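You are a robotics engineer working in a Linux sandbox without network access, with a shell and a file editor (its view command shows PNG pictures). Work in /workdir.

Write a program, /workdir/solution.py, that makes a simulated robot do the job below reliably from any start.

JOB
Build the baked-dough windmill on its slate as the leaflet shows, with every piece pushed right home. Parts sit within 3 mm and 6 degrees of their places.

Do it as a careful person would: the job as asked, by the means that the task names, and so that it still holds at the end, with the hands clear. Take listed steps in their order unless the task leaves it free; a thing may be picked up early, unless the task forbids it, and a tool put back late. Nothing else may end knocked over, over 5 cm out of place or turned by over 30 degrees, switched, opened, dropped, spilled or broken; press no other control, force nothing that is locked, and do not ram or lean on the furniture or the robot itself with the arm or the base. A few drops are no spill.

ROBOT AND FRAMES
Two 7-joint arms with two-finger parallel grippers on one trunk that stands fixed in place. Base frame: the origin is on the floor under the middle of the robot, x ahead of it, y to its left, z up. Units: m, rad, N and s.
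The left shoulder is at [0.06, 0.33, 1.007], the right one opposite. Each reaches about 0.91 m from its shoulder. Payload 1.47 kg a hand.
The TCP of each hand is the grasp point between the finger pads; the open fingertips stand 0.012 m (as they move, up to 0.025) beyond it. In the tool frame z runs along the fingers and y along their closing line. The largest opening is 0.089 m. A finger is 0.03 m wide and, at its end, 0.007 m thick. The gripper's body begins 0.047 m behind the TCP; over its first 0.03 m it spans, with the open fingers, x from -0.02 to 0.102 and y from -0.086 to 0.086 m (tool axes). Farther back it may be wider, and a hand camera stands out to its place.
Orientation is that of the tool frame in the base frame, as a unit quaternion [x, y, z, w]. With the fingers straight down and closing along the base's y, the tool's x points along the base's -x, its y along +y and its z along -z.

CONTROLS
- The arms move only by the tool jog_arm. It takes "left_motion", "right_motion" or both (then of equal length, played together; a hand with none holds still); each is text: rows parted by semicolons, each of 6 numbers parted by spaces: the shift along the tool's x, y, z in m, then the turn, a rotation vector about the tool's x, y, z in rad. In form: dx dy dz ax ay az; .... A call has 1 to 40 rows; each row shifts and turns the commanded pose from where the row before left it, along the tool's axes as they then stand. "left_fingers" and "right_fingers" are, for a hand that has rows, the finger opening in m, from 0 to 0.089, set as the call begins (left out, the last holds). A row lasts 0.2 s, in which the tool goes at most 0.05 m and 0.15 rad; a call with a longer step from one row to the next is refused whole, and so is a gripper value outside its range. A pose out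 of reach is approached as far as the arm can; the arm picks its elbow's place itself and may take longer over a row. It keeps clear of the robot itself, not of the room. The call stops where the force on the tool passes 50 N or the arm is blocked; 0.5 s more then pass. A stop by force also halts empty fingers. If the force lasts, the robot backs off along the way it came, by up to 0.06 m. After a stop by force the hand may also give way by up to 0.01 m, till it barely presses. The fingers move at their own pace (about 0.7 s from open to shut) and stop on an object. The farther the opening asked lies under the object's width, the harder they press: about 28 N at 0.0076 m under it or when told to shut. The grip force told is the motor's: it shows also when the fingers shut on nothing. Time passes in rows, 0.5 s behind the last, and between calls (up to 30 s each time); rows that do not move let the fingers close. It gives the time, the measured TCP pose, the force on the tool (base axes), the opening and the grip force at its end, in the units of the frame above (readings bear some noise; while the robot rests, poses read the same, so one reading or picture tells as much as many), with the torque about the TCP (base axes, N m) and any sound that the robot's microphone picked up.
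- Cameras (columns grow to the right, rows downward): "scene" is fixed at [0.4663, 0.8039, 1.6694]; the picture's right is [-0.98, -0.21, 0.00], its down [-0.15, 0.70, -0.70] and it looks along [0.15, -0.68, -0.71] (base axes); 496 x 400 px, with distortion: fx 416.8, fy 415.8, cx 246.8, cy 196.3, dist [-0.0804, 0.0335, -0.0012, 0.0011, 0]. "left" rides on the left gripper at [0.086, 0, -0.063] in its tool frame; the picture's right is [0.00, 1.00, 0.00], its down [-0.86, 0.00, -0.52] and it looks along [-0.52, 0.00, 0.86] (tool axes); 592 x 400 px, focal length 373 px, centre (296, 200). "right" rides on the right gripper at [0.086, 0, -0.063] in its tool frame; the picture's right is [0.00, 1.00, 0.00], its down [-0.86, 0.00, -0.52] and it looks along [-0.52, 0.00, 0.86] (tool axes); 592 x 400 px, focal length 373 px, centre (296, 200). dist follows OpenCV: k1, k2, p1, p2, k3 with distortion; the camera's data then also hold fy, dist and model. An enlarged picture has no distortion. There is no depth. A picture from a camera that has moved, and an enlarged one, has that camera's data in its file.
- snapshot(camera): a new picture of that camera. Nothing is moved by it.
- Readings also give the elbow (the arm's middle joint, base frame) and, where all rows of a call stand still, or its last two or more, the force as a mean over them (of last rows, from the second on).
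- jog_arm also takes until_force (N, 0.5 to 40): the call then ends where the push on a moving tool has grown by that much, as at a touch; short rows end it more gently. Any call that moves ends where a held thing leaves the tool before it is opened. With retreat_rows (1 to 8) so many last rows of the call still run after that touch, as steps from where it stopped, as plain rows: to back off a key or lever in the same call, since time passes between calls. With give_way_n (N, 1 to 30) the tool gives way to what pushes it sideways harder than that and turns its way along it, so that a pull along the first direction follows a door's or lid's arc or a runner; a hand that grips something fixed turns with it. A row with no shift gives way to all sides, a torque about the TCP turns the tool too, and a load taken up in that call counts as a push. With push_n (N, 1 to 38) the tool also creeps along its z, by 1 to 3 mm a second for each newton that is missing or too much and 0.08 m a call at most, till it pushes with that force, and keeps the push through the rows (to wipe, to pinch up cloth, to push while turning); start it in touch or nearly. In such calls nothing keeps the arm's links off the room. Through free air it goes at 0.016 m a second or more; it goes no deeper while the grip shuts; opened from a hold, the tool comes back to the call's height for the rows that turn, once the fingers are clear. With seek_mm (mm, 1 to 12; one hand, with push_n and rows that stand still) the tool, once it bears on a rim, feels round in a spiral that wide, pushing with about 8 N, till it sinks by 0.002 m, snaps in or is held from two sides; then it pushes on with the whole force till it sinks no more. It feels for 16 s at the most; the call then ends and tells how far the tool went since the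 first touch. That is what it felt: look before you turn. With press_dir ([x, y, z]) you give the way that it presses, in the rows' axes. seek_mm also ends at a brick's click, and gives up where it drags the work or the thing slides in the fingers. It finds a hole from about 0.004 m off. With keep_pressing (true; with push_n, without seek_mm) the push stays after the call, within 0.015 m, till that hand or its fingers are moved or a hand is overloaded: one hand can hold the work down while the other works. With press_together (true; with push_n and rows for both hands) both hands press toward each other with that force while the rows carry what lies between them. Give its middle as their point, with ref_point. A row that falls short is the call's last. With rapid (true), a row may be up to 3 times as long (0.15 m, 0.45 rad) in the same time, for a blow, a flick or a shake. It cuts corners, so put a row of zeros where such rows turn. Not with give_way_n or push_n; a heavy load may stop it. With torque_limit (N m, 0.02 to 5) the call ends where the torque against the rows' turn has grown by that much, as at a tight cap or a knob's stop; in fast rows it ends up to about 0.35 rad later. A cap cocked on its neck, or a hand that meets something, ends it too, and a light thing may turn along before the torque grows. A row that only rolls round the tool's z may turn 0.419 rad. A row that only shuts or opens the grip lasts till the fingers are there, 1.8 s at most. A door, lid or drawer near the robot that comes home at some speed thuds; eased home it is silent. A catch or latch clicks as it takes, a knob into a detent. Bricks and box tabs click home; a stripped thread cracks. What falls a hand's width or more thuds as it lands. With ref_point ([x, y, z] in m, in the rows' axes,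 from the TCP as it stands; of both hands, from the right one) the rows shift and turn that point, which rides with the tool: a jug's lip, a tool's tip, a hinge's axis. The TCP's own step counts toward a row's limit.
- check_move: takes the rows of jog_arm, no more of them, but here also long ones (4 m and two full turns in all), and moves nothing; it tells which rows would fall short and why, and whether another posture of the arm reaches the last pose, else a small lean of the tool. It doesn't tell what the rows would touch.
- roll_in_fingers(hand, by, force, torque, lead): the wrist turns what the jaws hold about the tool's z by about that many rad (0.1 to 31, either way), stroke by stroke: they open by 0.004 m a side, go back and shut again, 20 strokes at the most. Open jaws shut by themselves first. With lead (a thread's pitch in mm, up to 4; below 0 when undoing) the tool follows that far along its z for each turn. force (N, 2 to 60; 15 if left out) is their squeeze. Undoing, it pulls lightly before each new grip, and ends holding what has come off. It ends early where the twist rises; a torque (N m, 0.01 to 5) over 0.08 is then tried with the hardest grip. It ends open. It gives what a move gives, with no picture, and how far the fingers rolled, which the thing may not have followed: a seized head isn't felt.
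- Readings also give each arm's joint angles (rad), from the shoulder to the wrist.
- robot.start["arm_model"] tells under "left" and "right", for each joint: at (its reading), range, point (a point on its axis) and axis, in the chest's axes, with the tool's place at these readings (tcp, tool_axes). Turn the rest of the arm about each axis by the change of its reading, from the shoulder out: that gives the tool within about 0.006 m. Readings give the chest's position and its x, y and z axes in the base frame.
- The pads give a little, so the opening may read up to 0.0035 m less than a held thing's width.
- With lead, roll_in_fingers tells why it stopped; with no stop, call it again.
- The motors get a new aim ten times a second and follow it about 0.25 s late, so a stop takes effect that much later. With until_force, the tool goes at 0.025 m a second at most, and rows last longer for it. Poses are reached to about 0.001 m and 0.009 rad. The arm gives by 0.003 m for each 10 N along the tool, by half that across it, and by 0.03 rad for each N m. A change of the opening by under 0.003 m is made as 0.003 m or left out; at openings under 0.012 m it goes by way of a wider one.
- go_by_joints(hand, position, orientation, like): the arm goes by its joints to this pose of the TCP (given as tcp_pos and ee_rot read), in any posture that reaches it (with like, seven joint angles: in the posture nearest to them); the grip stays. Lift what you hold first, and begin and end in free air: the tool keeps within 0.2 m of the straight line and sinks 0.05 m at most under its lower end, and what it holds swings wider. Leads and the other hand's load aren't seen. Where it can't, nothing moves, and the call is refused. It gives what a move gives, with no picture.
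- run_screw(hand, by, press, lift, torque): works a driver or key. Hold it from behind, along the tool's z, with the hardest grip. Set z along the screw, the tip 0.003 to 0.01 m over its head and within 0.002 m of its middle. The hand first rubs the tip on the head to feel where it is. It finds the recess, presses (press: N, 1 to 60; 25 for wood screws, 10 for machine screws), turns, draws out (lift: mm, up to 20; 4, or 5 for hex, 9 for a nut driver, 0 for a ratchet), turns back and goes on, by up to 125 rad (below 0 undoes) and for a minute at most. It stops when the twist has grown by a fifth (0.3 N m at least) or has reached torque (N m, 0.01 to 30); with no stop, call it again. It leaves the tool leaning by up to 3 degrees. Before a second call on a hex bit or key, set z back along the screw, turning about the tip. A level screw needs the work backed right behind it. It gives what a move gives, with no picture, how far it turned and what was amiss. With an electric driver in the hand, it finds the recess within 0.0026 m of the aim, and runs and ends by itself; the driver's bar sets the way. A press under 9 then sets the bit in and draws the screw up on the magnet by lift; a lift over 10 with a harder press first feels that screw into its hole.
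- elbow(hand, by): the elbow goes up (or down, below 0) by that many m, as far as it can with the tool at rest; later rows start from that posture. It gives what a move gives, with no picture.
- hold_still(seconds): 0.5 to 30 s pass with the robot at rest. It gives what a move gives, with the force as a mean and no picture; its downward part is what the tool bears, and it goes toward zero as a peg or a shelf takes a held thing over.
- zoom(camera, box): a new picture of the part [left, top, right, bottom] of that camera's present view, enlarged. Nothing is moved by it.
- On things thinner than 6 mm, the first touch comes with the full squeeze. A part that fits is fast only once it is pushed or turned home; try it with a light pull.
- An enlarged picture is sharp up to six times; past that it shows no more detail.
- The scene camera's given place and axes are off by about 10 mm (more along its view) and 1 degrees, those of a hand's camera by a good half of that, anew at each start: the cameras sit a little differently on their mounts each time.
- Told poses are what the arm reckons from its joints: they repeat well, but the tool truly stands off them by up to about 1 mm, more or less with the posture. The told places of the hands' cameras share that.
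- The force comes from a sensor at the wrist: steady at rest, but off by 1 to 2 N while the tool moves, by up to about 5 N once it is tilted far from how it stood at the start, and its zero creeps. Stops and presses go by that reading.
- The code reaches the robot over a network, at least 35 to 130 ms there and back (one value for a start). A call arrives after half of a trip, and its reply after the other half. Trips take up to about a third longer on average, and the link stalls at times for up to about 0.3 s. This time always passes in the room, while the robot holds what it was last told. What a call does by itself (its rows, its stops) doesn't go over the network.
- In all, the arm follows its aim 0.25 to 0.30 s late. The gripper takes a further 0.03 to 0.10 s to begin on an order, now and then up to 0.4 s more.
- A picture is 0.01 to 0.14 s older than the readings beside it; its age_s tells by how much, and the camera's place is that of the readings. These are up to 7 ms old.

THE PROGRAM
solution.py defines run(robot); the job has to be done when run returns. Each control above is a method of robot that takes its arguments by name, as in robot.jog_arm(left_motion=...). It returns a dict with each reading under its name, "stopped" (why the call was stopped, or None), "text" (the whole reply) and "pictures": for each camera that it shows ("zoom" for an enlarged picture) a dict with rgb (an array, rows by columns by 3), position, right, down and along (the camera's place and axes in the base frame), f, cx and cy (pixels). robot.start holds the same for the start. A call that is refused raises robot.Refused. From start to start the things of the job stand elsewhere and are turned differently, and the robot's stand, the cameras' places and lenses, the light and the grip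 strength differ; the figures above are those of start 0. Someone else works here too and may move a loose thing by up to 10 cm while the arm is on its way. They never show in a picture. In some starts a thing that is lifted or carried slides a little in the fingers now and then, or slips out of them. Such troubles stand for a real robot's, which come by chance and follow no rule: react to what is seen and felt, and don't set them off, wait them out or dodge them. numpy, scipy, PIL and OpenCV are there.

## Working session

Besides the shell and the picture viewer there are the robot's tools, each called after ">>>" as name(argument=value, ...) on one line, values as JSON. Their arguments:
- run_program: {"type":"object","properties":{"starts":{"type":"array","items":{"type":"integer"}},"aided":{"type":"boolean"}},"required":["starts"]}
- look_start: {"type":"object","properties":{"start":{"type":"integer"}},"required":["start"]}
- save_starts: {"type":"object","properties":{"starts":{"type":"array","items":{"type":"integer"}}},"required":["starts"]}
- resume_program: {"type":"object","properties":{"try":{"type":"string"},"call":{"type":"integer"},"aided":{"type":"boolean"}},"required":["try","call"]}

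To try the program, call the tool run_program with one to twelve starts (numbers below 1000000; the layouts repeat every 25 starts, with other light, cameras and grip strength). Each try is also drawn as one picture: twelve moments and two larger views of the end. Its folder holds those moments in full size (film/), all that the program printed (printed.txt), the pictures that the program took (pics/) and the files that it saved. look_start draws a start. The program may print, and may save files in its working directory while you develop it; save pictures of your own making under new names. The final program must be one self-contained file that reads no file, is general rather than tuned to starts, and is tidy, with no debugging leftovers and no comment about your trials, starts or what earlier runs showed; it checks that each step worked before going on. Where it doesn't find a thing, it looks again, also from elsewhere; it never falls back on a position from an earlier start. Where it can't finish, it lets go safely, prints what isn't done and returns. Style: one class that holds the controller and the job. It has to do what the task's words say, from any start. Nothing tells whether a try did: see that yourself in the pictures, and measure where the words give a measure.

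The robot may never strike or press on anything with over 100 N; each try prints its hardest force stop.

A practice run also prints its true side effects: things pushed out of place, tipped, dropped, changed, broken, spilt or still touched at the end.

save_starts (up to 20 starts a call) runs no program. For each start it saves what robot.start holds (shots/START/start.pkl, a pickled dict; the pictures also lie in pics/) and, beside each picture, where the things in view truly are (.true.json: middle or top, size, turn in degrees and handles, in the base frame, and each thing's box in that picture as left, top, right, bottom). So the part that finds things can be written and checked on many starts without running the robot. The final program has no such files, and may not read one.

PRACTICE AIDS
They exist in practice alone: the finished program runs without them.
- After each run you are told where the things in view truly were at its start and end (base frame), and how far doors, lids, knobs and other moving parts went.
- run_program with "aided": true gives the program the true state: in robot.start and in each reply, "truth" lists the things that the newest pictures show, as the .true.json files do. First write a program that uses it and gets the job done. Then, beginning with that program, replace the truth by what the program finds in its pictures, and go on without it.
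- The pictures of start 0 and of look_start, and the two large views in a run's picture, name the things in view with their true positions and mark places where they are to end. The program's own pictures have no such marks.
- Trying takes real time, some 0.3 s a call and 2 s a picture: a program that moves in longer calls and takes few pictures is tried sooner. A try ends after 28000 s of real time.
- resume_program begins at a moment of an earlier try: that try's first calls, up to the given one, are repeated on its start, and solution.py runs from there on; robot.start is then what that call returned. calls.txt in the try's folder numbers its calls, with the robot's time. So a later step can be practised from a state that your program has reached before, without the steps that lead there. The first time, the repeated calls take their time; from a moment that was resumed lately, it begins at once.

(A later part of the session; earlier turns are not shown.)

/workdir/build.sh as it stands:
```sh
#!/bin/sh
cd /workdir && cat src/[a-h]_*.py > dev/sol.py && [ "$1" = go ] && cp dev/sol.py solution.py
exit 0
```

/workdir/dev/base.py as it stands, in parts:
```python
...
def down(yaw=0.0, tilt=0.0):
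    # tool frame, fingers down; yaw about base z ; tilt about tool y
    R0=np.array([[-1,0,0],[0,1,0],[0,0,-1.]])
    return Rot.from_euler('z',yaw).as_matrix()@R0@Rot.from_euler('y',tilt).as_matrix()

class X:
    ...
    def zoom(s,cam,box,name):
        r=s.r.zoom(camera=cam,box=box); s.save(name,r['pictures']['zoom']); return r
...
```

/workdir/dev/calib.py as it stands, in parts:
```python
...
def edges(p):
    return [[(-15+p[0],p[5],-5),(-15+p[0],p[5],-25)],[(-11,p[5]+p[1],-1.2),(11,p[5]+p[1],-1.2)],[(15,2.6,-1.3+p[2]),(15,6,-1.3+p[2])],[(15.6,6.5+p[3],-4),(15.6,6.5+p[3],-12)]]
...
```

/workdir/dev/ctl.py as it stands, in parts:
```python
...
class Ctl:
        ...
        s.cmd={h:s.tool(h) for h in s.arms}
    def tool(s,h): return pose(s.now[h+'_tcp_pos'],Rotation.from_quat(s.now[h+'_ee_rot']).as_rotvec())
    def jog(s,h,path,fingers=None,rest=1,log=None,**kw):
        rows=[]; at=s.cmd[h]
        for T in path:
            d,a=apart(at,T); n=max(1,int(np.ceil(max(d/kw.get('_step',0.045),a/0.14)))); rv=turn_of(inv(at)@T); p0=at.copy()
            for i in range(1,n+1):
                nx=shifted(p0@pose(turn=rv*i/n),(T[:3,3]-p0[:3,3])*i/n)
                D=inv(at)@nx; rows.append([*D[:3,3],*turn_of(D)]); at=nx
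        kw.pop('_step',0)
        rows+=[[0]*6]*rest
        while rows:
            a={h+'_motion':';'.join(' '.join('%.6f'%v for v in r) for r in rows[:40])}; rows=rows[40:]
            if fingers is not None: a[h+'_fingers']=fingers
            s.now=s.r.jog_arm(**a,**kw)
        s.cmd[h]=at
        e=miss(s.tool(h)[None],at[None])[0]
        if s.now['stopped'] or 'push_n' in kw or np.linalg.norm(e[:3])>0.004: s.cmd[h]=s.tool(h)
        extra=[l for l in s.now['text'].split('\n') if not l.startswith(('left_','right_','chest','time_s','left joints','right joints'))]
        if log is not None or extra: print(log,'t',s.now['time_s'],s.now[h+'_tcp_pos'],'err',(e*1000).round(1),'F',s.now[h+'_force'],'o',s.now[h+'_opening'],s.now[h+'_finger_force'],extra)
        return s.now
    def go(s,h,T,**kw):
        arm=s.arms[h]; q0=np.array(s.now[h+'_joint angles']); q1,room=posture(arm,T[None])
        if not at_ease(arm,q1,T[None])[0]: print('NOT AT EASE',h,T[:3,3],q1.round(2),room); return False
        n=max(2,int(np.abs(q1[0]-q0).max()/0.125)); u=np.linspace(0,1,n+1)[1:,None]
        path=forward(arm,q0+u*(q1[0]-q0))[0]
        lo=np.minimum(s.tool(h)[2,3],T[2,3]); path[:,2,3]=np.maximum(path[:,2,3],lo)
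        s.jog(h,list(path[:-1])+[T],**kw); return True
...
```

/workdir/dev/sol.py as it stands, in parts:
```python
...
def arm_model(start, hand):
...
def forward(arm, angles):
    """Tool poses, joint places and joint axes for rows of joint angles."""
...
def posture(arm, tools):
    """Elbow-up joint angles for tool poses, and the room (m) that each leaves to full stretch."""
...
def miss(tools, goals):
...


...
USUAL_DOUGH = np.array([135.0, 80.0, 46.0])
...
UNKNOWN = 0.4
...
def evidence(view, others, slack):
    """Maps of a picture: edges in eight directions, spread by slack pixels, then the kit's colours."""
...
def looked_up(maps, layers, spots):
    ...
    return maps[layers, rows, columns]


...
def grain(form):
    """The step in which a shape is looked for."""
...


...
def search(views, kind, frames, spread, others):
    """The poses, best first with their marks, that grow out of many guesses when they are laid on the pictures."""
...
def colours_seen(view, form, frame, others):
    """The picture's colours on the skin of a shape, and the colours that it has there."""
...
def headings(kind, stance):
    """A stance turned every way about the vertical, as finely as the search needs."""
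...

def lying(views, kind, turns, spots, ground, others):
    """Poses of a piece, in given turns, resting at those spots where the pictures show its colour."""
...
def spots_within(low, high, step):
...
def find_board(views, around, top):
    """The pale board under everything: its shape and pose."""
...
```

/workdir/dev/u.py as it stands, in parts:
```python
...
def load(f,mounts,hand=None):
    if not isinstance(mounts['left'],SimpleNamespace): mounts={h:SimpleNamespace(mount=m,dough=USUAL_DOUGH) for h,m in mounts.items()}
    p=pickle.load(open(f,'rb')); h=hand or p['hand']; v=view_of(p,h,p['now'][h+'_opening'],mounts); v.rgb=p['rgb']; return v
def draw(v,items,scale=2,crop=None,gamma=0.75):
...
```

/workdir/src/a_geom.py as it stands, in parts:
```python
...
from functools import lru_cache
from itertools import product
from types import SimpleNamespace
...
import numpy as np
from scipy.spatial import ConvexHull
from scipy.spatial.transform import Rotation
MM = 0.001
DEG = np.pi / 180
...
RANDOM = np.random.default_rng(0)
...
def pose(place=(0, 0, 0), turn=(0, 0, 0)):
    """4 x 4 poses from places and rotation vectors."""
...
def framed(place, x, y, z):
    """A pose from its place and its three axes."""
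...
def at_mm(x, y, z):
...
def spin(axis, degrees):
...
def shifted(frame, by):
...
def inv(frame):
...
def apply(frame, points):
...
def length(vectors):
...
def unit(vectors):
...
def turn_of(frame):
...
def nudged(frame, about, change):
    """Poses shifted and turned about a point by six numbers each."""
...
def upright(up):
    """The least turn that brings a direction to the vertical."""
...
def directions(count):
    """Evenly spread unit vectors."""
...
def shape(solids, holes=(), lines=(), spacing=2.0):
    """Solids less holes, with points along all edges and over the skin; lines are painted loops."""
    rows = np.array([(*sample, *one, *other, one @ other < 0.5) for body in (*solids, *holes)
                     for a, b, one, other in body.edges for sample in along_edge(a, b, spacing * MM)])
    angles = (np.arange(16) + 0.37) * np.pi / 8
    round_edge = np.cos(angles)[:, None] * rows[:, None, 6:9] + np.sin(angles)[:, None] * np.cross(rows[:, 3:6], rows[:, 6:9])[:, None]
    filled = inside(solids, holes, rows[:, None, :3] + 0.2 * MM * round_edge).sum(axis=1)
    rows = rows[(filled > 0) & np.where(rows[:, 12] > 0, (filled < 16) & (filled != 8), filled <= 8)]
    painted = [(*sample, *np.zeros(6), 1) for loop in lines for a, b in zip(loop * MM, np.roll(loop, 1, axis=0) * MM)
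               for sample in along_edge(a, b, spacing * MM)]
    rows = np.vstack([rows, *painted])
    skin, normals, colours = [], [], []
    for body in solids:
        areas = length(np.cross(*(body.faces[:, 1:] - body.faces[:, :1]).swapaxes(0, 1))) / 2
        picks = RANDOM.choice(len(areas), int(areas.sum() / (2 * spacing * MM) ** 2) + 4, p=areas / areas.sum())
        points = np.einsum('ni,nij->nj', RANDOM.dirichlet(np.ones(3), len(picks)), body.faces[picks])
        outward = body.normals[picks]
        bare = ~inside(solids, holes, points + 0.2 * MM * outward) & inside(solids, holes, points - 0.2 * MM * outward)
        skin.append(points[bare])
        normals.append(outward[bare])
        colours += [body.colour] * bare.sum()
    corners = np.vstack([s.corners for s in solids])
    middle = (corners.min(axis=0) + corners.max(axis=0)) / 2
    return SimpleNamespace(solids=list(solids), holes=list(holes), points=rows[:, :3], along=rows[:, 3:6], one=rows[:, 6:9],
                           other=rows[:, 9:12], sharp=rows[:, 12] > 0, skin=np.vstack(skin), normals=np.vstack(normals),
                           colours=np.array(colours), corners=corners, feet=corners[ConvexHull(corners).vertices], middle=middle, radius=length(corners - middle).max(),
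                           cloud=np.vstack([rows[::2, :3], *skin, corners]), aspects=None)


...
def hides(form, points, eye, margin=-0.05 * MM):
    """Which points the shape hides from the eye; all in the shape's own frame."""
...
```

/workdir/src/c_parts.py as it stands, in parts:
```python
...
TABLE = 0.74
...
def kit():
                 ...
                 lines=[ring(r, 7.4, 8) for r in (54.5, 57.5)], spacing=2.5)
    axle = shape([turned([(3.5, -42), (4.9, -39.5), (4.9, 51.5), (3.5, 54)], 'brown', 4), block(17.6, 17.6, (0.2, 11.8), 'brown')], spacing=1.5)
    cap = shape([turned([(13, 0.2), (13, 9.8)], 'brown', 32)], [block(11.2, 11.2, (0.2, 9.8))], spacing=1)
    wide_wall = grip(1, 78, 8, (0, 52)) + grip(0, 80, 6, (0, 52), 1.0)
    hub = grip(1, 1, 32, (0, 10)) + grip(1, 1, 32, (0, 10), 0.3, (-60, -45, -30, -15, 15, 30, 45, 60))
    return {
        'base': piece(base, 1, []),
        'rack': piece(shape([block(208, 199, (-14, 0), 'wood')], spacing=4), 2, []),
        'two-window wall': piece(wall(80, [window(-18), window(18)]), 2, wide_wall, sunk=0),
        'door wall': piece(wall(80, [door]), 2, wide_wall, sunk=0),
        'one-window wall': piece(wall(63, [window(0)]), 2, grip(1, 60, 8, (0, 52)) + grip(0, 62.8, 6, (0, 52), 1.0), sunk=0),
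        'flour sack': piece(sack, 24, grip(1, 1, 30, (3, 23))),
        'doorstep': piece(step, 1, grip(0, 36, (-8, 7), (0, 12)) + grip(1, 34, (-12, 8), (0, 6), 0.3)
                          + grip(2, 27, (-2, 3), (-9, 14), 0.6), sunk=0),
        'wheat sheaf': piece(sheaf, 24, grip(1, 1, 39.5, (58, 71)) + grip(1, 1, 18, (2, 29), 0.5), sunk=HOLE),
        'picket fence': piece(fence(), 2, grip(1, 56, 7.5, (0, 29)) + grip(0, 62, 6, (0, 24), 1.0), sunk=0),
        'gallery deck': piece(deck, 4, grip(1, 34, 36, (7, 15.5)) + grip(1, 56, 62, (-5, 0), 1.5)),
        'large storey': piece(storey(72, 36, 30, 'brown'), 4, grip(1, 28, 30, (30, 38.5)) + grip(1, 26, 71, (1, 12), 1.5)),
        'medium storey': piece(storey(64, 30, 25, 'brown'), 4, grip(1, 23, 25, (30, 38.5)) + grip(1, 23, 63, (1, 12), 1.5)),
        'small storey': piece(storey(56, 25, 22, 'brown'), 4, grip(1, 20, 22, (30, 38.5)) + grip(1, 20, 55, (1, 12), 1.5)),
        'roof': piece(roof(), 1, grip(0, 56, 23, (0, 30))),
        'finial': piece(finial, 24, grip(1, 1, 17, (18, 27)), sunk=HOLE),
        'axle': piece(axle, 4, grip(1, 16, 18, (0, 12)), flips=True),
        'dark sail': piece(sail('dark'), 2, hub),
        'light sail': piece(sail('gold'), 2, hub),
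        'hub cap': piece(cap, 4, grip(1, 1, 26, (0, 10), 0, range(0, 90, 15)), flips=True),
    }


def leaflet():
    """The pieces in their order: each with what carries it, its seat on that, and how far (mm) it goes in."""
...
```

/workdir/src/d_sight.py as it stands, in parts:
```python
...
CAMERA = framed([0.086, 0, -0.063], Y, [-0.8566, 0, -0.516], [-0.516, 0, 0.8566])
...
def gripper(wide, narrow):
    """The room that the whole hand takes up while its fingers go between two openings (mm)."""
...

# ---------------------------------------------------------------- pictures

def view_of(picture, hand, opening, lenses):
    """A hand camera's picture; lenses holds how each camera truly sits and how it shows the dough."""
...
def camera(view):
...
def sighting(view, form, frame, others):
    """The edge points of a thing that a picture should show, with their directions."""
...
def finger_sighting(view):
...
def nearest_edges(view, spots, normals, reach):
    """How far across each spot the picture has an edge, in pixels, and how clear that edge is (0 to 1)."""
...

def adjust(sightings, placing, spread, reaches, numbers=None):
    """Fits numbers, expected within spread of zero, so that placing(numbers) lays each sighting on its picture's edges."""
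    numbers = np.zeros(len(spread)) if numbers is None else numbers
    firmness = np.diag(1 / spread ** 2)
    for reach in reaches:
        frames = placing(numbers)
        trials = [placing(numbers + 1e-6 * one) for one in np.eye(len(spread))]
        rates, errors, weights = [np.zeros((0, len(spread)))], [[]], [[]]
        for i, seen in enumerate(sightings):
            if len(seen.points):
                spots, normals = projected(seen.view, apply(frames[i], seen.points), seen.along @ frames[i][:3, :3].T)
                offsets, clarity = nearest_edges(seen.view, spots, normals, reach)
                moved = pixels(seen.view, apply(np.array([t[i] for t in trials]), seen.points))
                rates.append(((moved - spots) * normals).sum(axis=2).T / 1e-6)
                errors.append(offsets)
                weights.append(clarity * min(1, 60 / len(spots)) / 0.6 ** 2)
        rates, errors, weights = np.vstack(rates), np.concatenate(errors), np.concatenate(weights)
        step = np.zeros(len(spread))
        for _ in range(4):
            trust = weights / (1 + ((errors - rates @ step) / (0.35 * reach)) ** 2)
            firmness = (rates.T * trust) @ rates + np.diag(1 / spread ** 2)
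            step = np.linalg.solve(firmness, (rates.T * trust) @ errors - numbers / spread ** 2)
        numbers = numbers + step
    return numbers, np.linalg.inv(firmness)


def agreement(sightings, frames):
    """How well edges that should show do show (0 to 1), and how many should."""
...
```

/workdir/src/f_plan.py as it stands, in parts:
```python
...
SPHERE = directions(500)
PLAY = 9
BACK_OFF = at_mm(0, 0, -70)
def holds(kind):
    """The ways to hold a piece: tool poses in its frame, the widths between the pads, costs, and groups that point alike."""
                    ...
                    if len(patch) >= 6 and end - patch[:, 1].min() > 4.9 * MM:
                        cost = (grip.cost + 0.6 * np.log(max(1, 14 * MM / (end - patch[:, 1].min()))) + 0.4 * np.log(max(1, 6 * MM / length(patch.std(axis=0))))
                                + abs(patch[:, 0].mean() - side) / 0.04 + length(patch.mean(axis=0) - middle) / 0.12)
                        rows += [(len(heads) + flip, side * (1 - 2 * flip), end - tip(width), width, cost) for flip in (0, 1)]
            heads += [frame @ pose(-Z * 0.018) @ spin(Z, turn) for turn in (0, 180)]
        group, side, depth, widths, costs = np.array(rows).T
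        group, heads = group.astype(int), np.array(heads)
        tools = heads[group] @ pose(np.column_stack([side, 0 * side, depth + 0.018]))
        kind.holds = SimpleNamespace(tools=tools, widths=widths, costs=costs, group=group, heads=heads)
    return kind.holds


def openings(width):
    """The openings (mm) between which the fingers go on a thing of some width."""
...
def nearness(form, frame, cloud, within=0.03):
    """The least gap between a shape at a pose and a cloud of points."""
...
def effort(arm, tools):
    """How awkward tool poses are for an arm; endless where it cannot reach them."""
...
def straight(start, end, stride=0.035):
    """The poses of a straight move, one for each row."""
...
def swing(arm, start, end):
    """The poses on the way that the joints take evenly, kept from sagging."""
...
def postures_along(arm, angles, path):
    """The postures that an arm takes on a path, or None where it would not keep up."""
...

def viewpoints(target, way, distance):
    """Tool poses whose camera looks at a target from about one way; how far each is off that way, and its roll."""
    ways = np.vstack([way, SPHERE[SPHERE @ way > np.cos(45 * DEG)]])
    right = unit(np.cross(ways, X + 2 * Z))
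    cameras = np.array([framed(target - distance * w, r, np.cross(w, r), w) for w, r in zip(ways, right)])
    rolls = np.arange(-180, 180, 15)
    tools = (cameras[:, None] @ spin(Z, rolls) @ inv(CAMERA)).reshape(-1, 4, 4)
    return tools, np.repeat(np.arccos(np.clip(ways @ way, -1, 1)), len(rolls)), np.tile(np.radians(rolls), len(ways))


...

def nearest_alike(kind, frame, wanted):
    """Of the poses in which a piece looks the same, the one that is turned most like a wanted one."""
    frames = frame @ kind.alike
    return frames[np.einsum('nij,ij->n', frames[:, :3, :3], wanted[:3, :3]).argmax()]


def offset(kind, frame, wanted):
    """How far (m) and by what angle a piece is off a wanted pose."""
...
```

```bash
cd /workdir && python - <<'E'
import re
p='src/a_geom.py'; s=open(p).read()
s=s.replace("cloud=np.vstack([rows[::2, :3], *skin, corners])","cloud=np.vstack([rows[::2 if spacing < 3 else 1, :3], *skin, corners])")
open(p,'w').write(s)

p='src/d_sight.py'; s=open(p).read()
s=s.replace('''def adjust(sightings, placing, spread, reaches, numbers=None):
    """Fits numbers, expected within spread of zero, so that placing(numbers) lays each sighting on its picture's edges."""
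''','''def best_slide(view, spots, normals, reach):
    """The shift, of up to reach pixels, that lays most of some edge points on edges."""
    some = slice(None, None, len(spots) // 300 + 1)
    layers = np.rint(np.arctan2(-normals[some, 0], normals[some, 1]) * 8 / np.pi).astype(int) % 8
    shifts = spots_within([-reach] * 2, [reach + 1] * 2, max(2, reach // 16)).reshape(-1, 2)
    marks = looked_up(evidence(view, [], max(2, reach // 16)) + UNKNOWN, layers, spots[some] + shifts[:, None]).mean(axis=1)
    return shifts[np.argmax(marks - 0.06 * (length(shifts) / reach) ** 2)]


def adjust(sightings, placing, spread, reaches, numbers=None):
    """Fits numbers, expected within spread of zero, so that placing(numbers) lays each sighting on its picture's edges.

    There is one round for each reach (pixels); with a wide one, each sighting is first slid as a whole.
    """
''')
s=s.replace('''    for reach in reaches:
        frames = placing(numbers)
''','''    for sweep in reaches:
        reach = sweep if sweep < 16 else 6
        frames = placing(numbers)
''')
s=s.replace('''                offsets, clarity = nearest_edges(seen.view, spots, normals, reach)
                moved =''','''                slide = best_slide(seen.view, spots, normals, sweep) if sweep > reach else np.zeros(2)
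                offsets, clarity = nearest_edges(seen.view, spots + slide, normals, reach)
                moved =''')
s=s.replace("errors.append(offsets)","errors.append(offsets + normals @ slide)")
s=s.replace('''        for _ in range(4):
            trust = weights / (1 + ((errors - rates @ step) / (0.35 * reach)) ** 2)
''','''        for scale in (sweep, *[0.35 * reach] * 4) if sweep > reach else [0.35 * reach] * 4:
            trust = weights / (1 + ((errors - rates @ step) / scale) ** 2)
''')
open(p,'w').write(s)

p='src/f_plan.py'; s=open(p).read()
a=s.index('def viewpoints'); b=s.index('def nearest_alike')
s=s[:a]+'''def limbs(arm, angles):
    """Points along the arm from the elbow to the fingers, for rows of joint angles."""
    tools, points, _ = forward(arm, angles)
    joints = np.concatenate([points[:, [3, 5]], apply(tools, [(0, 0, -0.22), (0, 0, -0.04), (0.07, 0, -0.07)])], axis=1)
    return np.concatenate([joints[:, :-1] + share * np.diff(joints, axis=1) for share in (0.25, 0.5, 0.75, 1)], axis=1)


def crowding(gaps):
    """What it costs to work with so little room."""
    return np.where(gaps > MM, 2 * np.clip(1 - (gaps - MM) / (7 * MM), 0, 1) ** 2, np.inf)


def viewpoints(target, ways, distance):
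    """Tool poses whose camera looks at a target along each of some ways, rolled all round."""
    right = unit(np.cross(ways, X + 2 * Z))
    cameras = np.array([framed(target - distance * w, r, np.cross(w, r), w) for w, r in zip(ways, right)])
    return cameras[:, None] @ spin(Z, np.arange(0, 360, 15)) @ inv(CAMERA)


def slanting(heading, degrees):
    """For each direction of view, the cost of being off one that leans from straight down toward a heading."""
    return 4 * np.arccos(SPHERE @ apply(spin(Z, heading) @ spin(Y, -degrees), -Z))


'''+s[b:]
s=s.replace("kind.holds = SimpleNamespace(tools=tools, widths=widths, costs=costs, group=group, heads=heads)",
"""used, first, group = np.unique(group, return_index=True, return_inverse=True)
        kind.holds = SimpleNamespace(tools=tools, widths=widths, costs=costs, group=group, heads=tools[first], spans=widths[first])""")
s=s.replace("used, first, group","_, first, group")
open(p,'w').write(s)
E
cat > src/g_main.py <<'E'


# ---------------------------------------------------------------- the job

HANDS = ('left', 'right')
OTHER = {'left': 'right', 'right': 'left'}
SIDE = {'left': 1, 'right': -1}
PARKED = {hand: pose([0.36, 0.5 * side, 1.08], Z * side * 25 * DEG) @ spin(Y, -20) @ spin(X, 180) for hand, side in SIDE.items()}
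ABOVE_ALL = TABLE + 0.1
HOVER = 18 * MM
LIFT = 30 * MM
FOUND = 0.3
FLAT = np.array([5 * MM, 5 * MM, 0.7 * MM, 0.01, 0.01, 0.3])
FREE = np.array([5 * MM, 5 * MM, 2 * MM, 0.2, 0.2, 0.3])
IN_HAND = np.array([2 * MM, 0.4 * MM, 2 * MM, 0.015, 0.06, 0.025])
STEADY = np.array([3 * MM, 3 * MM, 1.5 * MM, 0.004, 0.004, 0.02])
LOOSE = np.array([3 * MM, 3 * MM, 3 * MM, 0.04, 0.04, 0.05])
PLAINEST_FIRST = ('gallery deck', 'dark sail', 'roof', 'large storey', 'medium storey', 'small storey', 'light sail', 'door wall',
                  'two-window wall', 'one-window wall', 'picket fence', 'wheat sheaf', 'axle', 'hub cap', 'flour sack', 'finial', 'doorstep')


class Windmill:
    """Drives both arms and builds the mill. A step that goes wrong raises RuntimeError and is tried anew."""

    def __init__(self, robot):
        self.robot, self.now = robot, robot.start
        self.arms = {hand: arm_model(robot.start, hand) for hand in HANDS}
        self.lenses = {hand: SimpleNamespace(mount=np.eye(4), dough=USUAL_DOUGH, focal=robot.start['pictures'][hand]['f']) for hand in HANDS}
        self.kit = kit()
        self.base, self.rack, self.board = self.thing('base'), self.thing('rack'), self.thing('board')
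        self.pieces = [self.thing(name) for name, *_ in leaflet()]
        self.built = [self.base]

    def thing(self, name):
        kind = self.kit.get(name)
        return SimpleNamespace(name=name, kind=kind, form=kind and kind.form, frame=None, mark=0, hand=None, grasp=None, width=None)

    # ------------------------------------------------------------ the room

    def things(self, *but):
        return [t for t in (self.board, self.rack, self.base, *self.pieces) if t.frame is not None and not any(t is b for b in but)]

    def supports(self):
        return [t for t in (self.board, self.rack, self.base) if t.frame is not None]

    def load(self, hand):
        return next((t for t in self.pieces if t.hand == hand), None)

    def middle(self, thing):
        return apply(thing.frame, thing.form.middle)

    def cloud(self, *but):
        return np.vstack([np.zeros((0, 3))] + [apply(t.frame, t.form.cloud) for t in self.things(*but)])

    def screens(self, *but):
        """What may hide a thing from a camera."""
        return [(t.form, t.frame, -0.7 * MM if t is self.board or t is self.rack or t is self.base else MM) for t in self.things(*but)]

    def ground(self, spots):
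        """The height of the table, board, rack or base at spots."""
        heights = np.full(spots.shape[:-1], TABLE)
        for top in self.supports():
            half = top.form.corners.max(axis=0)[:2] - 2 * MM
            over = np.all(np.abs((spots - top.frame[:2, 3]) @ top.frame[:2, :2]) < half, axis=-1)
            heights = np.where(over, np.maximum(heights, top.frame[2, 3]), heights)
        return heights

    def clearance(self, form, frame, cloud):
        """The room that a shape leaves to things, to the ground (counted twice) and to the leaflet behind the board."""
        corners = apply(frame, form.corners)
        back = max([apply(t.frame, t.form.corners)[:, 0].max() for t in self.supports()], default=0.8) + 15 * MM
        return min(nearness(form, frame, cloud), 2 * (corners[:, 2] - self.ground(corners[:, :2])).min(),
                   (back + 0.27 * (corners[:, 2] - TABLE) - corners[:, 0]).min())

    # ------------------------------------------------------------ moving

    def tool(self, hand):
        return pose(self.now[hand + '_tcp_pos'], Rotation.from_quat(self.now[hand + '_ee_rot']).as_rotvec())

    def angles(self, hand):
        return np.array([self.now[hand + '_joint angles']])

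    def opening(self, hand):
        return self.now[hand + '_opening']

    def move(self, hand, path=(), opening=None, rest=2, **options):
        """Leads a hand through poses, one a row; tells whether it got to their end without a stop."""
        poses = [self.tool(hand), *path]
        poses = np.array(poses + poses[-1:] * rest)
        steps = inv(poses[:-1]) @ poses[1:]
        rows = [' '.join(f'{value:.6f}' for value in row) for row in np.column_stack([steps[:, :3, 3], turn_of(steps)])]
        if opening is not None:
            options[hand + '_fingers'] = float(np.clip(opening, 0, 0.089))
        for first in range(0, len(rows), 40):
            self.now = self.robot.jog_arm(**{hand + '_motion': '; '.join(rows[first:first + 40])}, **options)
            if self.now['stopped']:
                break
        load = self.load(hand)
        if load:
            load.frame = self.tool(hand) @ load.grasp
            if not self.gripping(hand):
                load.hand, load.mark = None, 0
                raise RuntimeError(f'the {load.name} slipped out')
        return not self.now['stopped']

    def glide(self, hand, goal, stride=0.02, **options):
        return self.move(hand, straight(self.tool(hand), goal, stride), **options)

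    def gripping(self, hand):
        return self.now[hand + '_finger_force'] > 2

    def room_at(self, hand, tools, opening):
        """For each tool pose in turn: the clearance of the hand with its load, and their lowest point."""
        load, spans = self.load(hand), [round(value / MM) for value in (self.opening(hand), opening or self.opening(hand))]
        cloud = self.cloud(load)
        for tool in tools:
            bodies = [(gripper(max(spans), min(spans)), tool)] + ([(load.form, tool @ load.grasp)] if load else [])
            yield min(self.clearance(*body, cloud) for body in bodies), min(apply(frame, form.corners)[:, 2].min() for form, frame in bodies)

    def apart(self, hand, postures):
        """Which postures keep an arm well away from the other."""
        other = limbs(self.arms[OTHER[hand]], self.angles(OTHER[hand]))[0]
        return length(limbs(self.arms[hand], postures)[:, :, None] - other).min(axis=(1, 2)) > 0.17

    def ways(self, hand, goal, opening):
        """Paths to a pose that keep clear of all things, the shortest first: straight, or up, across and down."""
        arm, ends = self.arms[hand], (self.tool(hand), goal)
        rooms = [room for room, _ in self.room_at(hand, ends, opening)]
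        if length((goal - ends[0])[:3, 3]) < 0.08 and length(turn_of(inv(ends[0]) @ goal)) < 0.5:
            if all(room > min(*rooms, 0.02) - 2 * MM for room, _ in self.room_at(hand, straight(*ends, 0.01), opening)):
                yield straight(*ends)
        shifts = np.array([(-back, 0, up) for up in (0, 0.03, 0.06, 0.1, 0.15, 0.2, 0.26) for back in (0, 0.05, 0.12)])
        vias = [shifted(end, shifts) for end in ends]
        reached = [np.flatnonzero(np.isfinite(effort(arm, via)) | (length(shifts) == 0)) for via in vias]

        @lru_cache(maxsize=None)
        def open_exit(end, index):
            path = straight(ends[end], vias[end][index], 0.012)
            needs = np.minimum(0.02, min(rooms[end], 3 * MM) - MM + 0.25 * length((path - ends[end])[:, :3, 3]))
            found = list(self.room_at(hand, path, opening))
            return all(room > need for (room, _), need in zip(found, needs)) and found[-1][0] > 0.02 and found[-1][1] > ABOVE_ALL

        for first, last in sorted(product(*reached), key=lambda pair: np.abs(shifts[list(pair)]).sum()):
            if open_exit(0, first) and open_exit(1, last):
                across = swing(arm, vias[0][first], vias[1][last])
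                fine = np.vstack([straight(a, b, 0.02) for a, b in zip(across, across[1:])] + [across[:1]])
                if all(room > 0.02 and low > ABOVE_ALL - 0.01 for room, low in self.room_at(hand, fine[RANDOM.permutation(len(fine))], opening)):
                    yield np.vstack([straight(ends[0], vias[0][first]), [vias[0][first]], across, [vias[1][last]], straight(vias[1][last], goal, 0.025)])

    def reach(self, hand, goal, opening=None):
        """Takes a hand to a pose if there is a way; tells whether there was."""
        for path in islice(self.ways(hand, goal, opening), 8):
            postures = postures_along(self.arms[hand], self.angles(hand), path)
            if postures is not None and self.apart(hand, postures).all():
                if not self.move(hand, path, opening) or length((self.tool(hand) - goal)[:3, 3]) > 0.015:
                    raise RuntimeError(f'the {hand} arm was held up on its way')
                return True
        return False

    def travel(self, hand, goal, opening=None):
        if not self.reach(hand, goal, opening):
            self.park(OTHER[hand])
            self.park(hand)
            if not self.reach(hand, goal, opening):
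                raise RuntimeError(f'there is no way for the {hand} hand')

    def drift(self, hand):
        return np.abs(posture(self.arms[hand], self.tool(hand)[None])[0] - self.angles(hand)).max()

    def park(self, hand):
        """Takes a hand out of the way, with its elbow up."""
        goal = PARKED[hand]
        away = length((self.tool(hand) - goal)[:3, 3]) > 0.02
        if away and self.base.frame is not None and self.reach(hand, goal):
            away = False
        elif away and self.tool(hand)[2, 3] < 1:
            self.glide(hand, shifted(self.tool(hand), [-0.03, 0, 1.03 - self.tool(hand)[2, 3]]))
        if away or self.drift(hand) > 0.2:
            self.now = self.robot.go_by_joints(hand=hand, position=goal[:3, 3].tolist(), like=posture(self.arms[hand], goal[None])[0][0].tolist(),
                                               orientation=Rotation.from_matrix(goal[:3, :3]).as_quat().tolist())

    # ------------------------------------------------------------ looking

    def look(self, hand, target=None, field=0.1):
        """A picture from a hand; with a target, enlarged to about that field (m from top to bottom) around it."""
        lens, whole = self.lenses[hand], np.array([592, 400])
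        if target is None:
            picture = self.robot.snapshot(camera=hand)['pictures'][hand]
        else:
            point = apply(inv(self.tool(hand) @ CAMERA @ lens.mount), target)
            half = whole * np.clip(field * lens.focal / point[2] / whole[1], 0.17, 1) / 2
            centre = np.clip(whole / 2 + lens.focal * point[:2] / point[2], half, whole - half)
            picture = self.robot.zoom(camera=hand, box=np.rint([*(centre - half), *(centre + half)]).astype(int).tolist())['pictures']['zoom']
        view = view_of(picture, hand, self.opening(hand), self.lenses)
        view.screens.append((gripper(*[round(self.opening(OTHER[hand]) / MM)] * 2), self.tool(OTHER[hand]), 2 * MM))
        return view

    def aim(self, hand, points, distance, costs, wrist=None, but=()):
        """Brings a hand's camera to see points, from the cheapest direction that is free; tells whether there was one."""
        arm, target = self.arms[hand], np.mean(points, axis=0)
        ways = np.flatnonzero(costs < 3.5)
        tools = viewpoints(target, SPHERE[ways], distance)
        flat = tools.reshape(-1, 4, 4)
        postures, _ = posture(arm, flat)
        turning = 0.1 * np.abs(postures - self.angles(hand)).sum(axis=1) if wrist is None else 1.5 * np.abs(postures[:, 6] - wrist)
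        fit = (apply(flat, gripper(89, 89).corners)[..., 2].min(axis=1) > ABOVE_ALL + 0.005) & self.apart(hand, postures)
        totals = np.where(fit, effort(arm, flat) + turning, np.inf).reshape(len(ways), -1) + costs[ways, None]
        screens = self.screens(*but) + [(gripper(*[round(self.opening(OTHER[hand]) / MM)] * 2), self.tool(OTHER[hand]), 0)]
        for row, way in zip(totals, SPHERE[ways]):
            if row.min() < totals.min() + 4:
                row += 4 * np.mean(np.any([hides(form, apply(inv(frame), points), apply(inv(frame), target - distance * way), margin)
                                           for form, frame, margin in screens], axis=0))
        order = np.argsort(totals, axis=None)[:min(400, np.isfinite(totals).sum())]
        clear = (tool for tool, (room, _) in zip(flat[order], self.room_at(hand, flat[order], 0.089)) if room > 0.025)
        return any(self.reach(hand, tool, None if self.load(hand) else 0.089) for tool in islice(clear, 0, 40, 8))

    def overview(self, hand, target, heading=0, slant=0, distance=0.33, wrist=0):
        """A list of one picture of a place, or of none where the hand cannot get it in view."""
        return [self.look(hand)] if self.aim(hand, [target], distance, slanting(heading, slant), wrist, self.things()) else []

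    def find_base(self):
        """Finds the base in a picture from high up, and takes what is built on it along."""
        kind = self.base.kind
        for hand, target in (('left', (0.64, 0.03)), ('right', (0.64, -0.1)), ('left', (0.55, 0.25)), ('right', (0.55, -0.3))):
            views = self.overview(hand, np.array([*target, TABLE]), distance=0.48)
            self.park(hand)
            if views:
                spots = spots_within(np.subtract(target, 0.25), np.add(target, 0.25), grain(kind.form)).reshape(-1, 2)
                frames = lying(views, kind, headings(kind, np.eye(4)), spots, lambda at: np.full(at.shape[:-1], TABLE + 0.012), [])
                spread = [8 * MM, 8 * MM, 10 * MM, 0.015, 0.015, 0.1]
                best = search(views, kind, frames, spread, [])[0][1]
                mark, frame = max((search(views, kind, (best @ spin(Z, turn))[None], spread, [])[0] for turn in (0, 180)), key=lambda fit: fit[0])
                if mark > 0.2:
                    return self.base_at(pose([*frame[:2, 3], TABLE + 0.034], Z * np.arctan2(frame[1, 0], frame[0, 0])))
        raise RuntimeError('the base is not to be seen')

    def base_at(self, frame):
        for thing in self.built[1:]:
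            thing.frame = frame @ inv(self.base.frame) @ thing.frame
        self.base.frame = frame

    def calibrate(self, hand):
        """Finds from the base and the fingers how a camera truly sits and how it shows the dough."""
        start, form, lens = self.base.frame, self.base.form, self.lenses[hand]
        views = [view for wrist in (-1.3, 0, 1.3) for view in self.overview(hand, start[:3, 3], distance=0.31, wrist=wrist)]
        spread = np.concatenate([[8 * MM] * 3, [0.015] * 3, [10 * MM, 10 * MM, 0.3 * MM, 0.001, 0.001, 0.05], *[[0.4 * MM] * 3 + [0.001] * 3] * len(views)])

        def placing(numbers):
            back, frame = inv(pose(numbers[:3], numbers[3:6])), nudged(start, start[:3, 3], numbers[6:12])
            slips = numbers[12:].reshape(-1, 2, 3)
            return [back @ inv(view.told @ pose(*slip)) @ frame for view, slip in zip(views, slips)] + [back @ inv(CAMERA)] * len(views)

        numbers, frame = np.zeros(len(spread)), start
        for reaches, own in (((32, 12, 8, 6), []), ((5, 3, 2), []), ((8, 6, 4, 3), views), ((2, 1.5), views)):
            seen = [sighting(view, form, frame, view.screens) for view in views]
            numbers, _ = adjust(seen + [finger_sighting(view) for view in own], placing, spread, reaches, numbers)
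            lens.mount, frame = pose(numbers[:3], numbers[3:6]), nudged(start, start[:3, 3], numbers[6:12])
        if len(views) < 2 or agreement(seen, placing(numbers))[0] < FOUND:
            lens.mount = np.eye(4)
            raise RuntimeError(f'the {hand} camera does not show the base where it should be')
        lens.dough = np.median(np.vstack([rgb[colours == 'brown'] for rgb, colours in (colours_seen(v, form, frame, []) for v in views)]), axis=0)
        self.base_at(frame)
        return views[1:2]

    def scan(self, hand):
        """Pictures of a hand's half of the board, from above and from aslant."""
        side, views = SIDE[hand], []
        for back, out, heading, slant in ((0.19, 0.08, 0, 0), (0.1, 0.3, 60, 45), (0, 0.31, 0, 0), (0.18, 0.35, 0, 0), (0.12, 0.27, -70, 45)):
            views += self.overview(hand, self.base.frame[:3, 3] + [-back, out * side, -0.02], heading * side, slant)
        self.park(hand)
        return views

    def survey(self):
        """Calibrates both cameras and finds everything."""
        views = []
        for hand in HANDS:
            self.park(hand)
        self.find_base()
        for hand in HANDS:
            views += self.calibrate(hand) + self.scan(hand)
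        self.board.form, self.board.frame = find_board(views, self.base.frame[:2, 3], TABLE + 0.012)
        kind, spots = self.rack.kind, self.spots(6 * MM)
        frames = lying(views, kind, headings(kind, np.eye(4)), spots[np.isclose(self.ground(spots), TABLE + 0.012)],
                       lambda at: np.full(at.shape[:-1], TABLE + 0.012), self.screens())
        self.rack.frame = search(views, kind, frames, FLAT, self.screens() + [(self.base.form, self.base.frame, MM)])[0][1]
        for thing in sorted(self.pieces, key=lambda t: PLAINEST_FIRST.index(t.name)):
            usual = {'doorstep': thing.kind.stances, 'axle': [upright(X)]}.get(thing.name, [np.eye(4)])
            self.hunt(thing, views, usual, self.spots(grain(thing.form)))

    def spots(self, step, around=None, within=np.inf):
        """A grid over the board and the table beside it."""
        corners = apply(self.board.frame, self.board.form.corners)[:, :2]
        spots = spots_within(corners.min(axis=0) - [0.05, 0.1], corners.max(axis=0) + [0.03, 0.1], step).reshape(-1, 2)
        return spots if around is None else spots[length(spots - around[:2]) < within]

    def hunt(self, thing, views, stances, spots):
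        """Finds a piece that lies in one of some stances, or stands in the rack, at one of some spots."""
        kind, others = thing.kind, self.screens(thing)
        racked = np.isclose(self.ground(spots), self.rack.frame[2, 3])
        frames = [lying(views, kind, np.vstack([headings(kind, stance) for stance in stances]), spots, self.ground, others)]
        if kind.sunk is not None and racked.any():
            frames.append(lying(views, kind, headings(kind, np.eye(4)), spots[racked], self.ground, others))
            frames[-1][:, 2, 3] = self.rack.frame[2, 3] - kind.sunk * MM
        thing.mark, thing.frame = search(views, kind, np.vstack(frames), FREE if len(stances) > 1 else FLAT, others)[0]
        return thing.mark > FOUND

    def hand_for(self, place):
        return 'left' if place[1] > 0 else 'right'

    def study(self, thing, field):
        """Pictures of the place of a piece from three sides."""
        place = self.middle(thing)
        hand, views = self.hand_for(place), []
        self.park(OTHER[hand])
        for heading, slant in ((70, 45), (0, 0), (-70, 45)):
            if self.aim(hand, [place], 0.28, slanting(heading, slant), but=[thing]):
                views.append(self.look(hand, place, field))
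        return views

    def seek(self, thing):
        """Finds a piece anew: where it was, then near there, then anywhere."""
        kind = thing.kind
        any_way = [*kind.stances, *map(upright, directions(60))]
        close = 2 * kind.form.radius + 0.05
        for within in (0, 0.14, np.inf):
            last = thing.frame
            if within:
                views = self.study(thing, 0.32) if within < 1 else self.scan('left') + self.scan('right')
                self.hunt(thing, views, kind.stances, self.spots(grain(kind.form), self.middle(thing), within))
            views, place = self.study(thing, close), self.middle(thing)
            if views:
                fits = []
                for stances in ([np.eye(4), *kind.stances], any_way):
                    self.hunt(thing, views, stances, self.spots(grain(kind.form) * 0.7, place, 0.025))
                    fits.append((thing.mark + (0.03 if stances is not any_way else 0), thing.frame))
                thing.mark, thing.frame = max(fits, key=lambda fit: fit[0])
                if thing.mark > FOUND:
                    return
            thing.frame = last
        raise RuntimeError(f'the {thing.name} is not to be seen')

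    def spot(self, thing, views):
        """Checks in new pictures that a piece is about where it was, and takes its place from them."""
        level = max((stance[2, :3] @ (thing.frame @ thing.kind.alike)[:, 2, :3].T).max() for stance in [np.eye(4), *thing.kind.stances]) > 0.998
        spread = FLAT * [1, 1, 1.5, 1, 1, 0.5] if level else FREE * [1, 1, 0.7, 0.3, 0.3, 0.5]
        guesses = nudged(thing.frame, self.middle(thing), RANDOM.normal(size=(3000, 6)) * spread)
        thing.mark, frame = search(views, thing.kind, guesses, spread, self.screens(thing))[0]
        if thing.mark < FOUND:
            raise RuntimeError(f'the {thing.name} is not where it was')
        thing.frame = frame

    def register(self, views, things, sweep=24):
        """Fits things together to pictures from one hand and, less well placed, from the other; gives each one's mark."""
        starts, pivots, spreads, sizes = [t.frame for t in things], [], [], []
        for thing in things:
            held = thing.hand is not None
            pivots.append(framed(self.middle(thing), *self.tool(thing.hand)[:3, :3].T) if held else pose(self.middle(thing)))
            squash = min(1, self.opening(thing.hand) / thing.width) if held else 1
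            sizes.append(np.array([squash ** -0.4, squash, squash ** -0.4, 1]))
            spreads += [IN_HAND if held else STEADY if thing is self.base else LOOSE, 0.001 + (1 - squash) * np.array([0.2, 0.3])]
        spread = np.concatenate([*spreads, [3 * MM] * 3, [0.004] * 3])
        about = self.middle(things[-1])

        def placed(numbers, sized):
            rows = numbers[:-6].reshape(-1, 8)
            return [pivot @ pose(row[:3], row[3:6]) @ (np.diag(size + [row[6], row[7], row[6], 0]) if sized else np.eye(4)) @ inv(pivot) @ start
                    for row, pivot, size, start in zip(rows, pivots, sizes, starts)]

        def placing(numbers):
            frames, slip = placed(numbers, True), nudged(np.eye(4), about, numbers[-6:])
            return [inv(camera(view)) @ (frame if view.hand == views[0].hand else slip @ frame) for frame in frames for view in views]

        numbers, rest = np.zeros(len(spread)), self.screens(*things)
        for reaches in ((sweep, 6, 4), (4, 3, 2, 2)):
            frames = placed(numbers, False)
            seen = [sighting(view, thing.form, frame, view.screens + rest + [(t.form, f, MM) for t, f in zip(things, frames) if t is not thing])
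                    for thing, frame in zip(things, placed(numbers, True)) for view in views]
            numbers, _ = adjust(seen, placing, spread, reaches, numbers)
        shown, count = placing(numbers), len(views)
        marks = [agreement(seen[i:i + count], shown[i:i + count])[0] for i in range(0, len(seen), count)]
        for thing, frame, mark in zip(things, placed(numbers, False), marks):
            if mark > FOUND and thing is self.base:
                self.base_at(frame)
            elif mark > FOUND:
                thing.frame = frame
                thing.grasp = inv(self.tool(thing.hand)) @ frame if thing.hand else None
        return marks

    def watch(self, hand, thing, rim):
        """Sets the other hand to see a held piece and a place from across this hand's view; gives the hands that see them."""
        own = unit(rim - (self.tool(hand) @ CAMERA)[:3, 3])
        skin = apply(thing.frame, thing.form.skin)
        lead = skin[np.argsort(length(skin - rim))[:len(skin) // 3]].mean(axis=0)
        points = [*(rim + 0.008 * SPHERE[::50] * [1, 1, 0] + [0, 0, 2 * MM]), *(lead + 0.008 * SPHERE[::50])]
        costs = 2.5 * (SPHERE @ own) ** 2 + 2 * (SPHERE[:, 2] + 0.5) ** 2
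        return [hand, OTHER[hand]] if self.aim(OTHER[hand], points, 0.33, costs, but=[thing]) else [hand]

    # ------------------------------------------------------------ choosing holds

    def station(self, thing, frame, rise):
        """What each hold costs each hand at a pose of a piece that is entered or left by a rise; at first only as bounds."""
        grips, frames = holds(thing.kind), frame @ thing.kind.alike
        heads = frames[:, None] @ grips.heads
        dips = np.zeros(heads.shape[:2])
        for width in set(grips.spans):
            dips[:, grips.spans == width] = (heads[:, grips.spans == width, 2, :3] @ gripper(*openings(width)).corners.T).min(axis=-1)
        centre = apply(frame, thing.form.middle)
        gaps = 2 * (frames[:, 2] @ grips.tools[:, :, 3].T + dips[:, grips.group] - self.ground(centre[:2]))
        hopeful = heads[..., 2, 3] + dips > self.ground(centre[:2]) - 0.025
        efforts = np.full((2, *hopeful.shape), np.inf)
        efforts[:, hopeful] = self.efforts(heads[hopeful], rise)
        cloud = self.cloud(thing)
        costs = efforts[..., grips.group] + crowding(gaps)
        return SimpleNamespace(grips=grips, frames=frames, rise=rise, gaps=gaps, efforts=efforts[..., grips.group], costs=costs, least=costs.min(axis=1),
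                               exact=np.zeros(gaps.shape, bool), cloud=cloud[length(cloud - centre) < 0.33])

    def efforts(self, tools, rise):
        poses = np.vstack([tools, tools @ BACK_OFF, shifted(tools, rise)])
        slant = 0.3 * np.arccos(np.clip(-tools[:, :3, 2] @ unit(rise), -1, 1))
        return [effort(self.arms[hand], poses).reshape(3, -1).max(axis=0) + slant for hand in HANDS]

    def probe(self, station, side, hold):
        """Makes the cost of a hold at a station exact; tells whether it was so already."""
        grips, turn = station.grips, station.costs[side, :, hold].argmin()
        if station.exact[turn, hold]:
            return True
        tool, form = station.frames[turn] @ grips.tools[hold], gripper(*openings(grips.widths[hold]))
        gap = np.inf
        for frame, slack in ((tool, 0), (tool @ at_mm(0, 0, -18), 0), (tool @ at_mm(0, 0, -40), MM), (tool @ BACK_OFF, 8 * MM),
                             (shifted(tool, station.rise / 2), 0), (shifted(tool, station.rise), MM)):
            if gap > -3 * MM:
                gap = min(gap, self.clearance(form, frame, station.cloud) - slack)
        kin = np.flatnonzero(grips.group == grips.group[hold])
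        station.gaps[turn, kin] = np.minimum(station.gaps[turn, kin], np.where(station.exact[turn, kin], np.inf,
                                                                              gap + length((grips.tools[kin] - grips.tools[hold])[:, :3, 3])))
        station.exact[turn, hold] = True
        if gap > MM:
            station.efforts[:, turn, hold] = np.ravel(self.efforts(tool[None], station.rise))
        station.costs[:, turn, kin] = station.efforts[:, turn, kin] + crowding(station.gaps[turn, kin])
        station.least[:, kin] = station.costs[:, :, kin].min(axis=1)
        return False

    def link(self, source, target, worst=np.inf):
        """The cheapest hold that serves at two stations, or None."""
        grips, best = source.grips, None
        for count in range(800):
            totals = grips.costs + source.least + target.least
            if best:
                totals[best.side, best.hold] = np.inf
            side, hold = np.unravel_index(totals.argmin(), totals.shape)
            if totals[side, hold] >= (best.cost - 0.05 - 0.004 * count if best else worst):
                break
            ends = (source, target) if source.least[side, hold] > target.least[side, hold] else (target, source)
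            while not all([self.probe(end, side, hold) for end in ends]) and np.isfinite(source.least[side, hold] + target.least[side, hold]):
                if grips.costs[hold] + source.least[side, hold] + target.least[side, hold] > totals[side, hold] + 1:
                    break
            else:
                cost = grips.costs[hold] + source.least[side, hold] + target.least[side, hold]
                if cost < (best.cost if best else worst):
                    start, goal = (end.frames[end.costs[side, :, hold].argmin()] for end in (source, target))
                    best = SimpleNamespace(cost=cost, side=side, hold=hold, hand=HANDS[side], tool=grips.tools[hold], width=grips.widths[hold],
                                           start=start, goal=goal, rise=source.rise, final=False)
        return best

    def free_spots(self, thing, count):
        """Places on the board with the most room round them."""
        spots = self.spots(0.01)
        reach = thing.form.radius * 0.6
        level = np.all([np.isclose(self.ground(spots + reach * way), self.board.frame[2, 3]) for way in SPHERE[240:260, :2]], axis=0)
        spots = spots[level]
        room = KDTree(self.cloud(thing, self.board)[::3, :2]).query(spots)[0] - thing.form.radius
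        merit, chosen = np.minimum(room, 0.05) - 0.05 * length(spots - [0.52, 0]), []
        while len(chosen) < count and (room > 0.008).any():
            chosen.append(spots[np.where(room > 0.008, merit, -1).argmax()])
            room[length(spots - chosen[-1]) < 0.13] = 0
        return chosen

    def rests(self, thing):
        """Stations at which a piece may be laid down to be taken anew."""
        kind, stations = thing.kind, []
        for spot, stance in product(self.free_spots(thing, 3), kind.stances):
            folds = np.sum(kind.alike[:, :3, :3] @ stance[2, :3] @ stance[2, :3] > 0.999)
            for turn in spin(Z, np.arange(0, 360 / folds, 30)) @ stance @ pose(-kind.form.middle):
                height = self.board.frame[2, 3] - apply(turn, kind.form.corners)[:, 2].min()
                stations.append(self.station(thing, shifted(turn, [*spot, height]), Z * LIFT))
        return stations

    def route(self, thing, goal, rise):
        """The hold with which to take a piece: to its seat, or to a rest from which it can get there."""
        source, target = self.station(thing, thing.frame, Z * LIFT), self.station(thing, goal, rise)
        best = self.link(source, target)
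        if best:
            best.final = True
        if not best or best.cost > 6:
            def rough(one, other):
                return (one.grips.costs + one.least + other.least).min()

            rests, worst = self.rests(thing), best.cost - 1 if best else np.inf
            for rest in sorted(rests, key=lambda r: rough(source, r) + rough(r, target))[:25]:
                second = self.link(rest, target, 2 * worst - rough(source, rest))
                first = second and second.cost < worst and self.link(source, rest, 2 * worst - second.cost)
                if first:
                    best, worst = first, (first.cost + second.cost) / 2
            if not best:
                lasts = [rest for rest in sorted(rests, key=lambda r: rough(r, target))[:25] if self.link(rest, target)]
                order = sorted(rests, key=lambda r: rough(source, r) + min([rough(r, last) for last in lasts], default=np.inf))
                best = next(filter(None, (self.link(source, rest) for rest in order[:25] if lasts)), None)
        if not best:
            raise RuntimeError(f'no hold takes the {thing.name} to its seat')
        return best

    # ------------------------------------------------------------ handling

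    def pick(self, thing, plan):
        """Takes a piece up; gives up, telling so, where it stands otherwise than the plan has it."""
        hand, wide = plan.hand, openings(plan.width)[0] * MM
        self.park(OTHER[hand])
        if self.drift(hand) > 0.5:
            self.park(hand)
        self.travel(hand, plan.start @ plan.tool @ BACK_OFF, wide)
        self.spot(thing, [self.look(hand, self.middle(thing), 2 * thing.form.radius + 0.04)])
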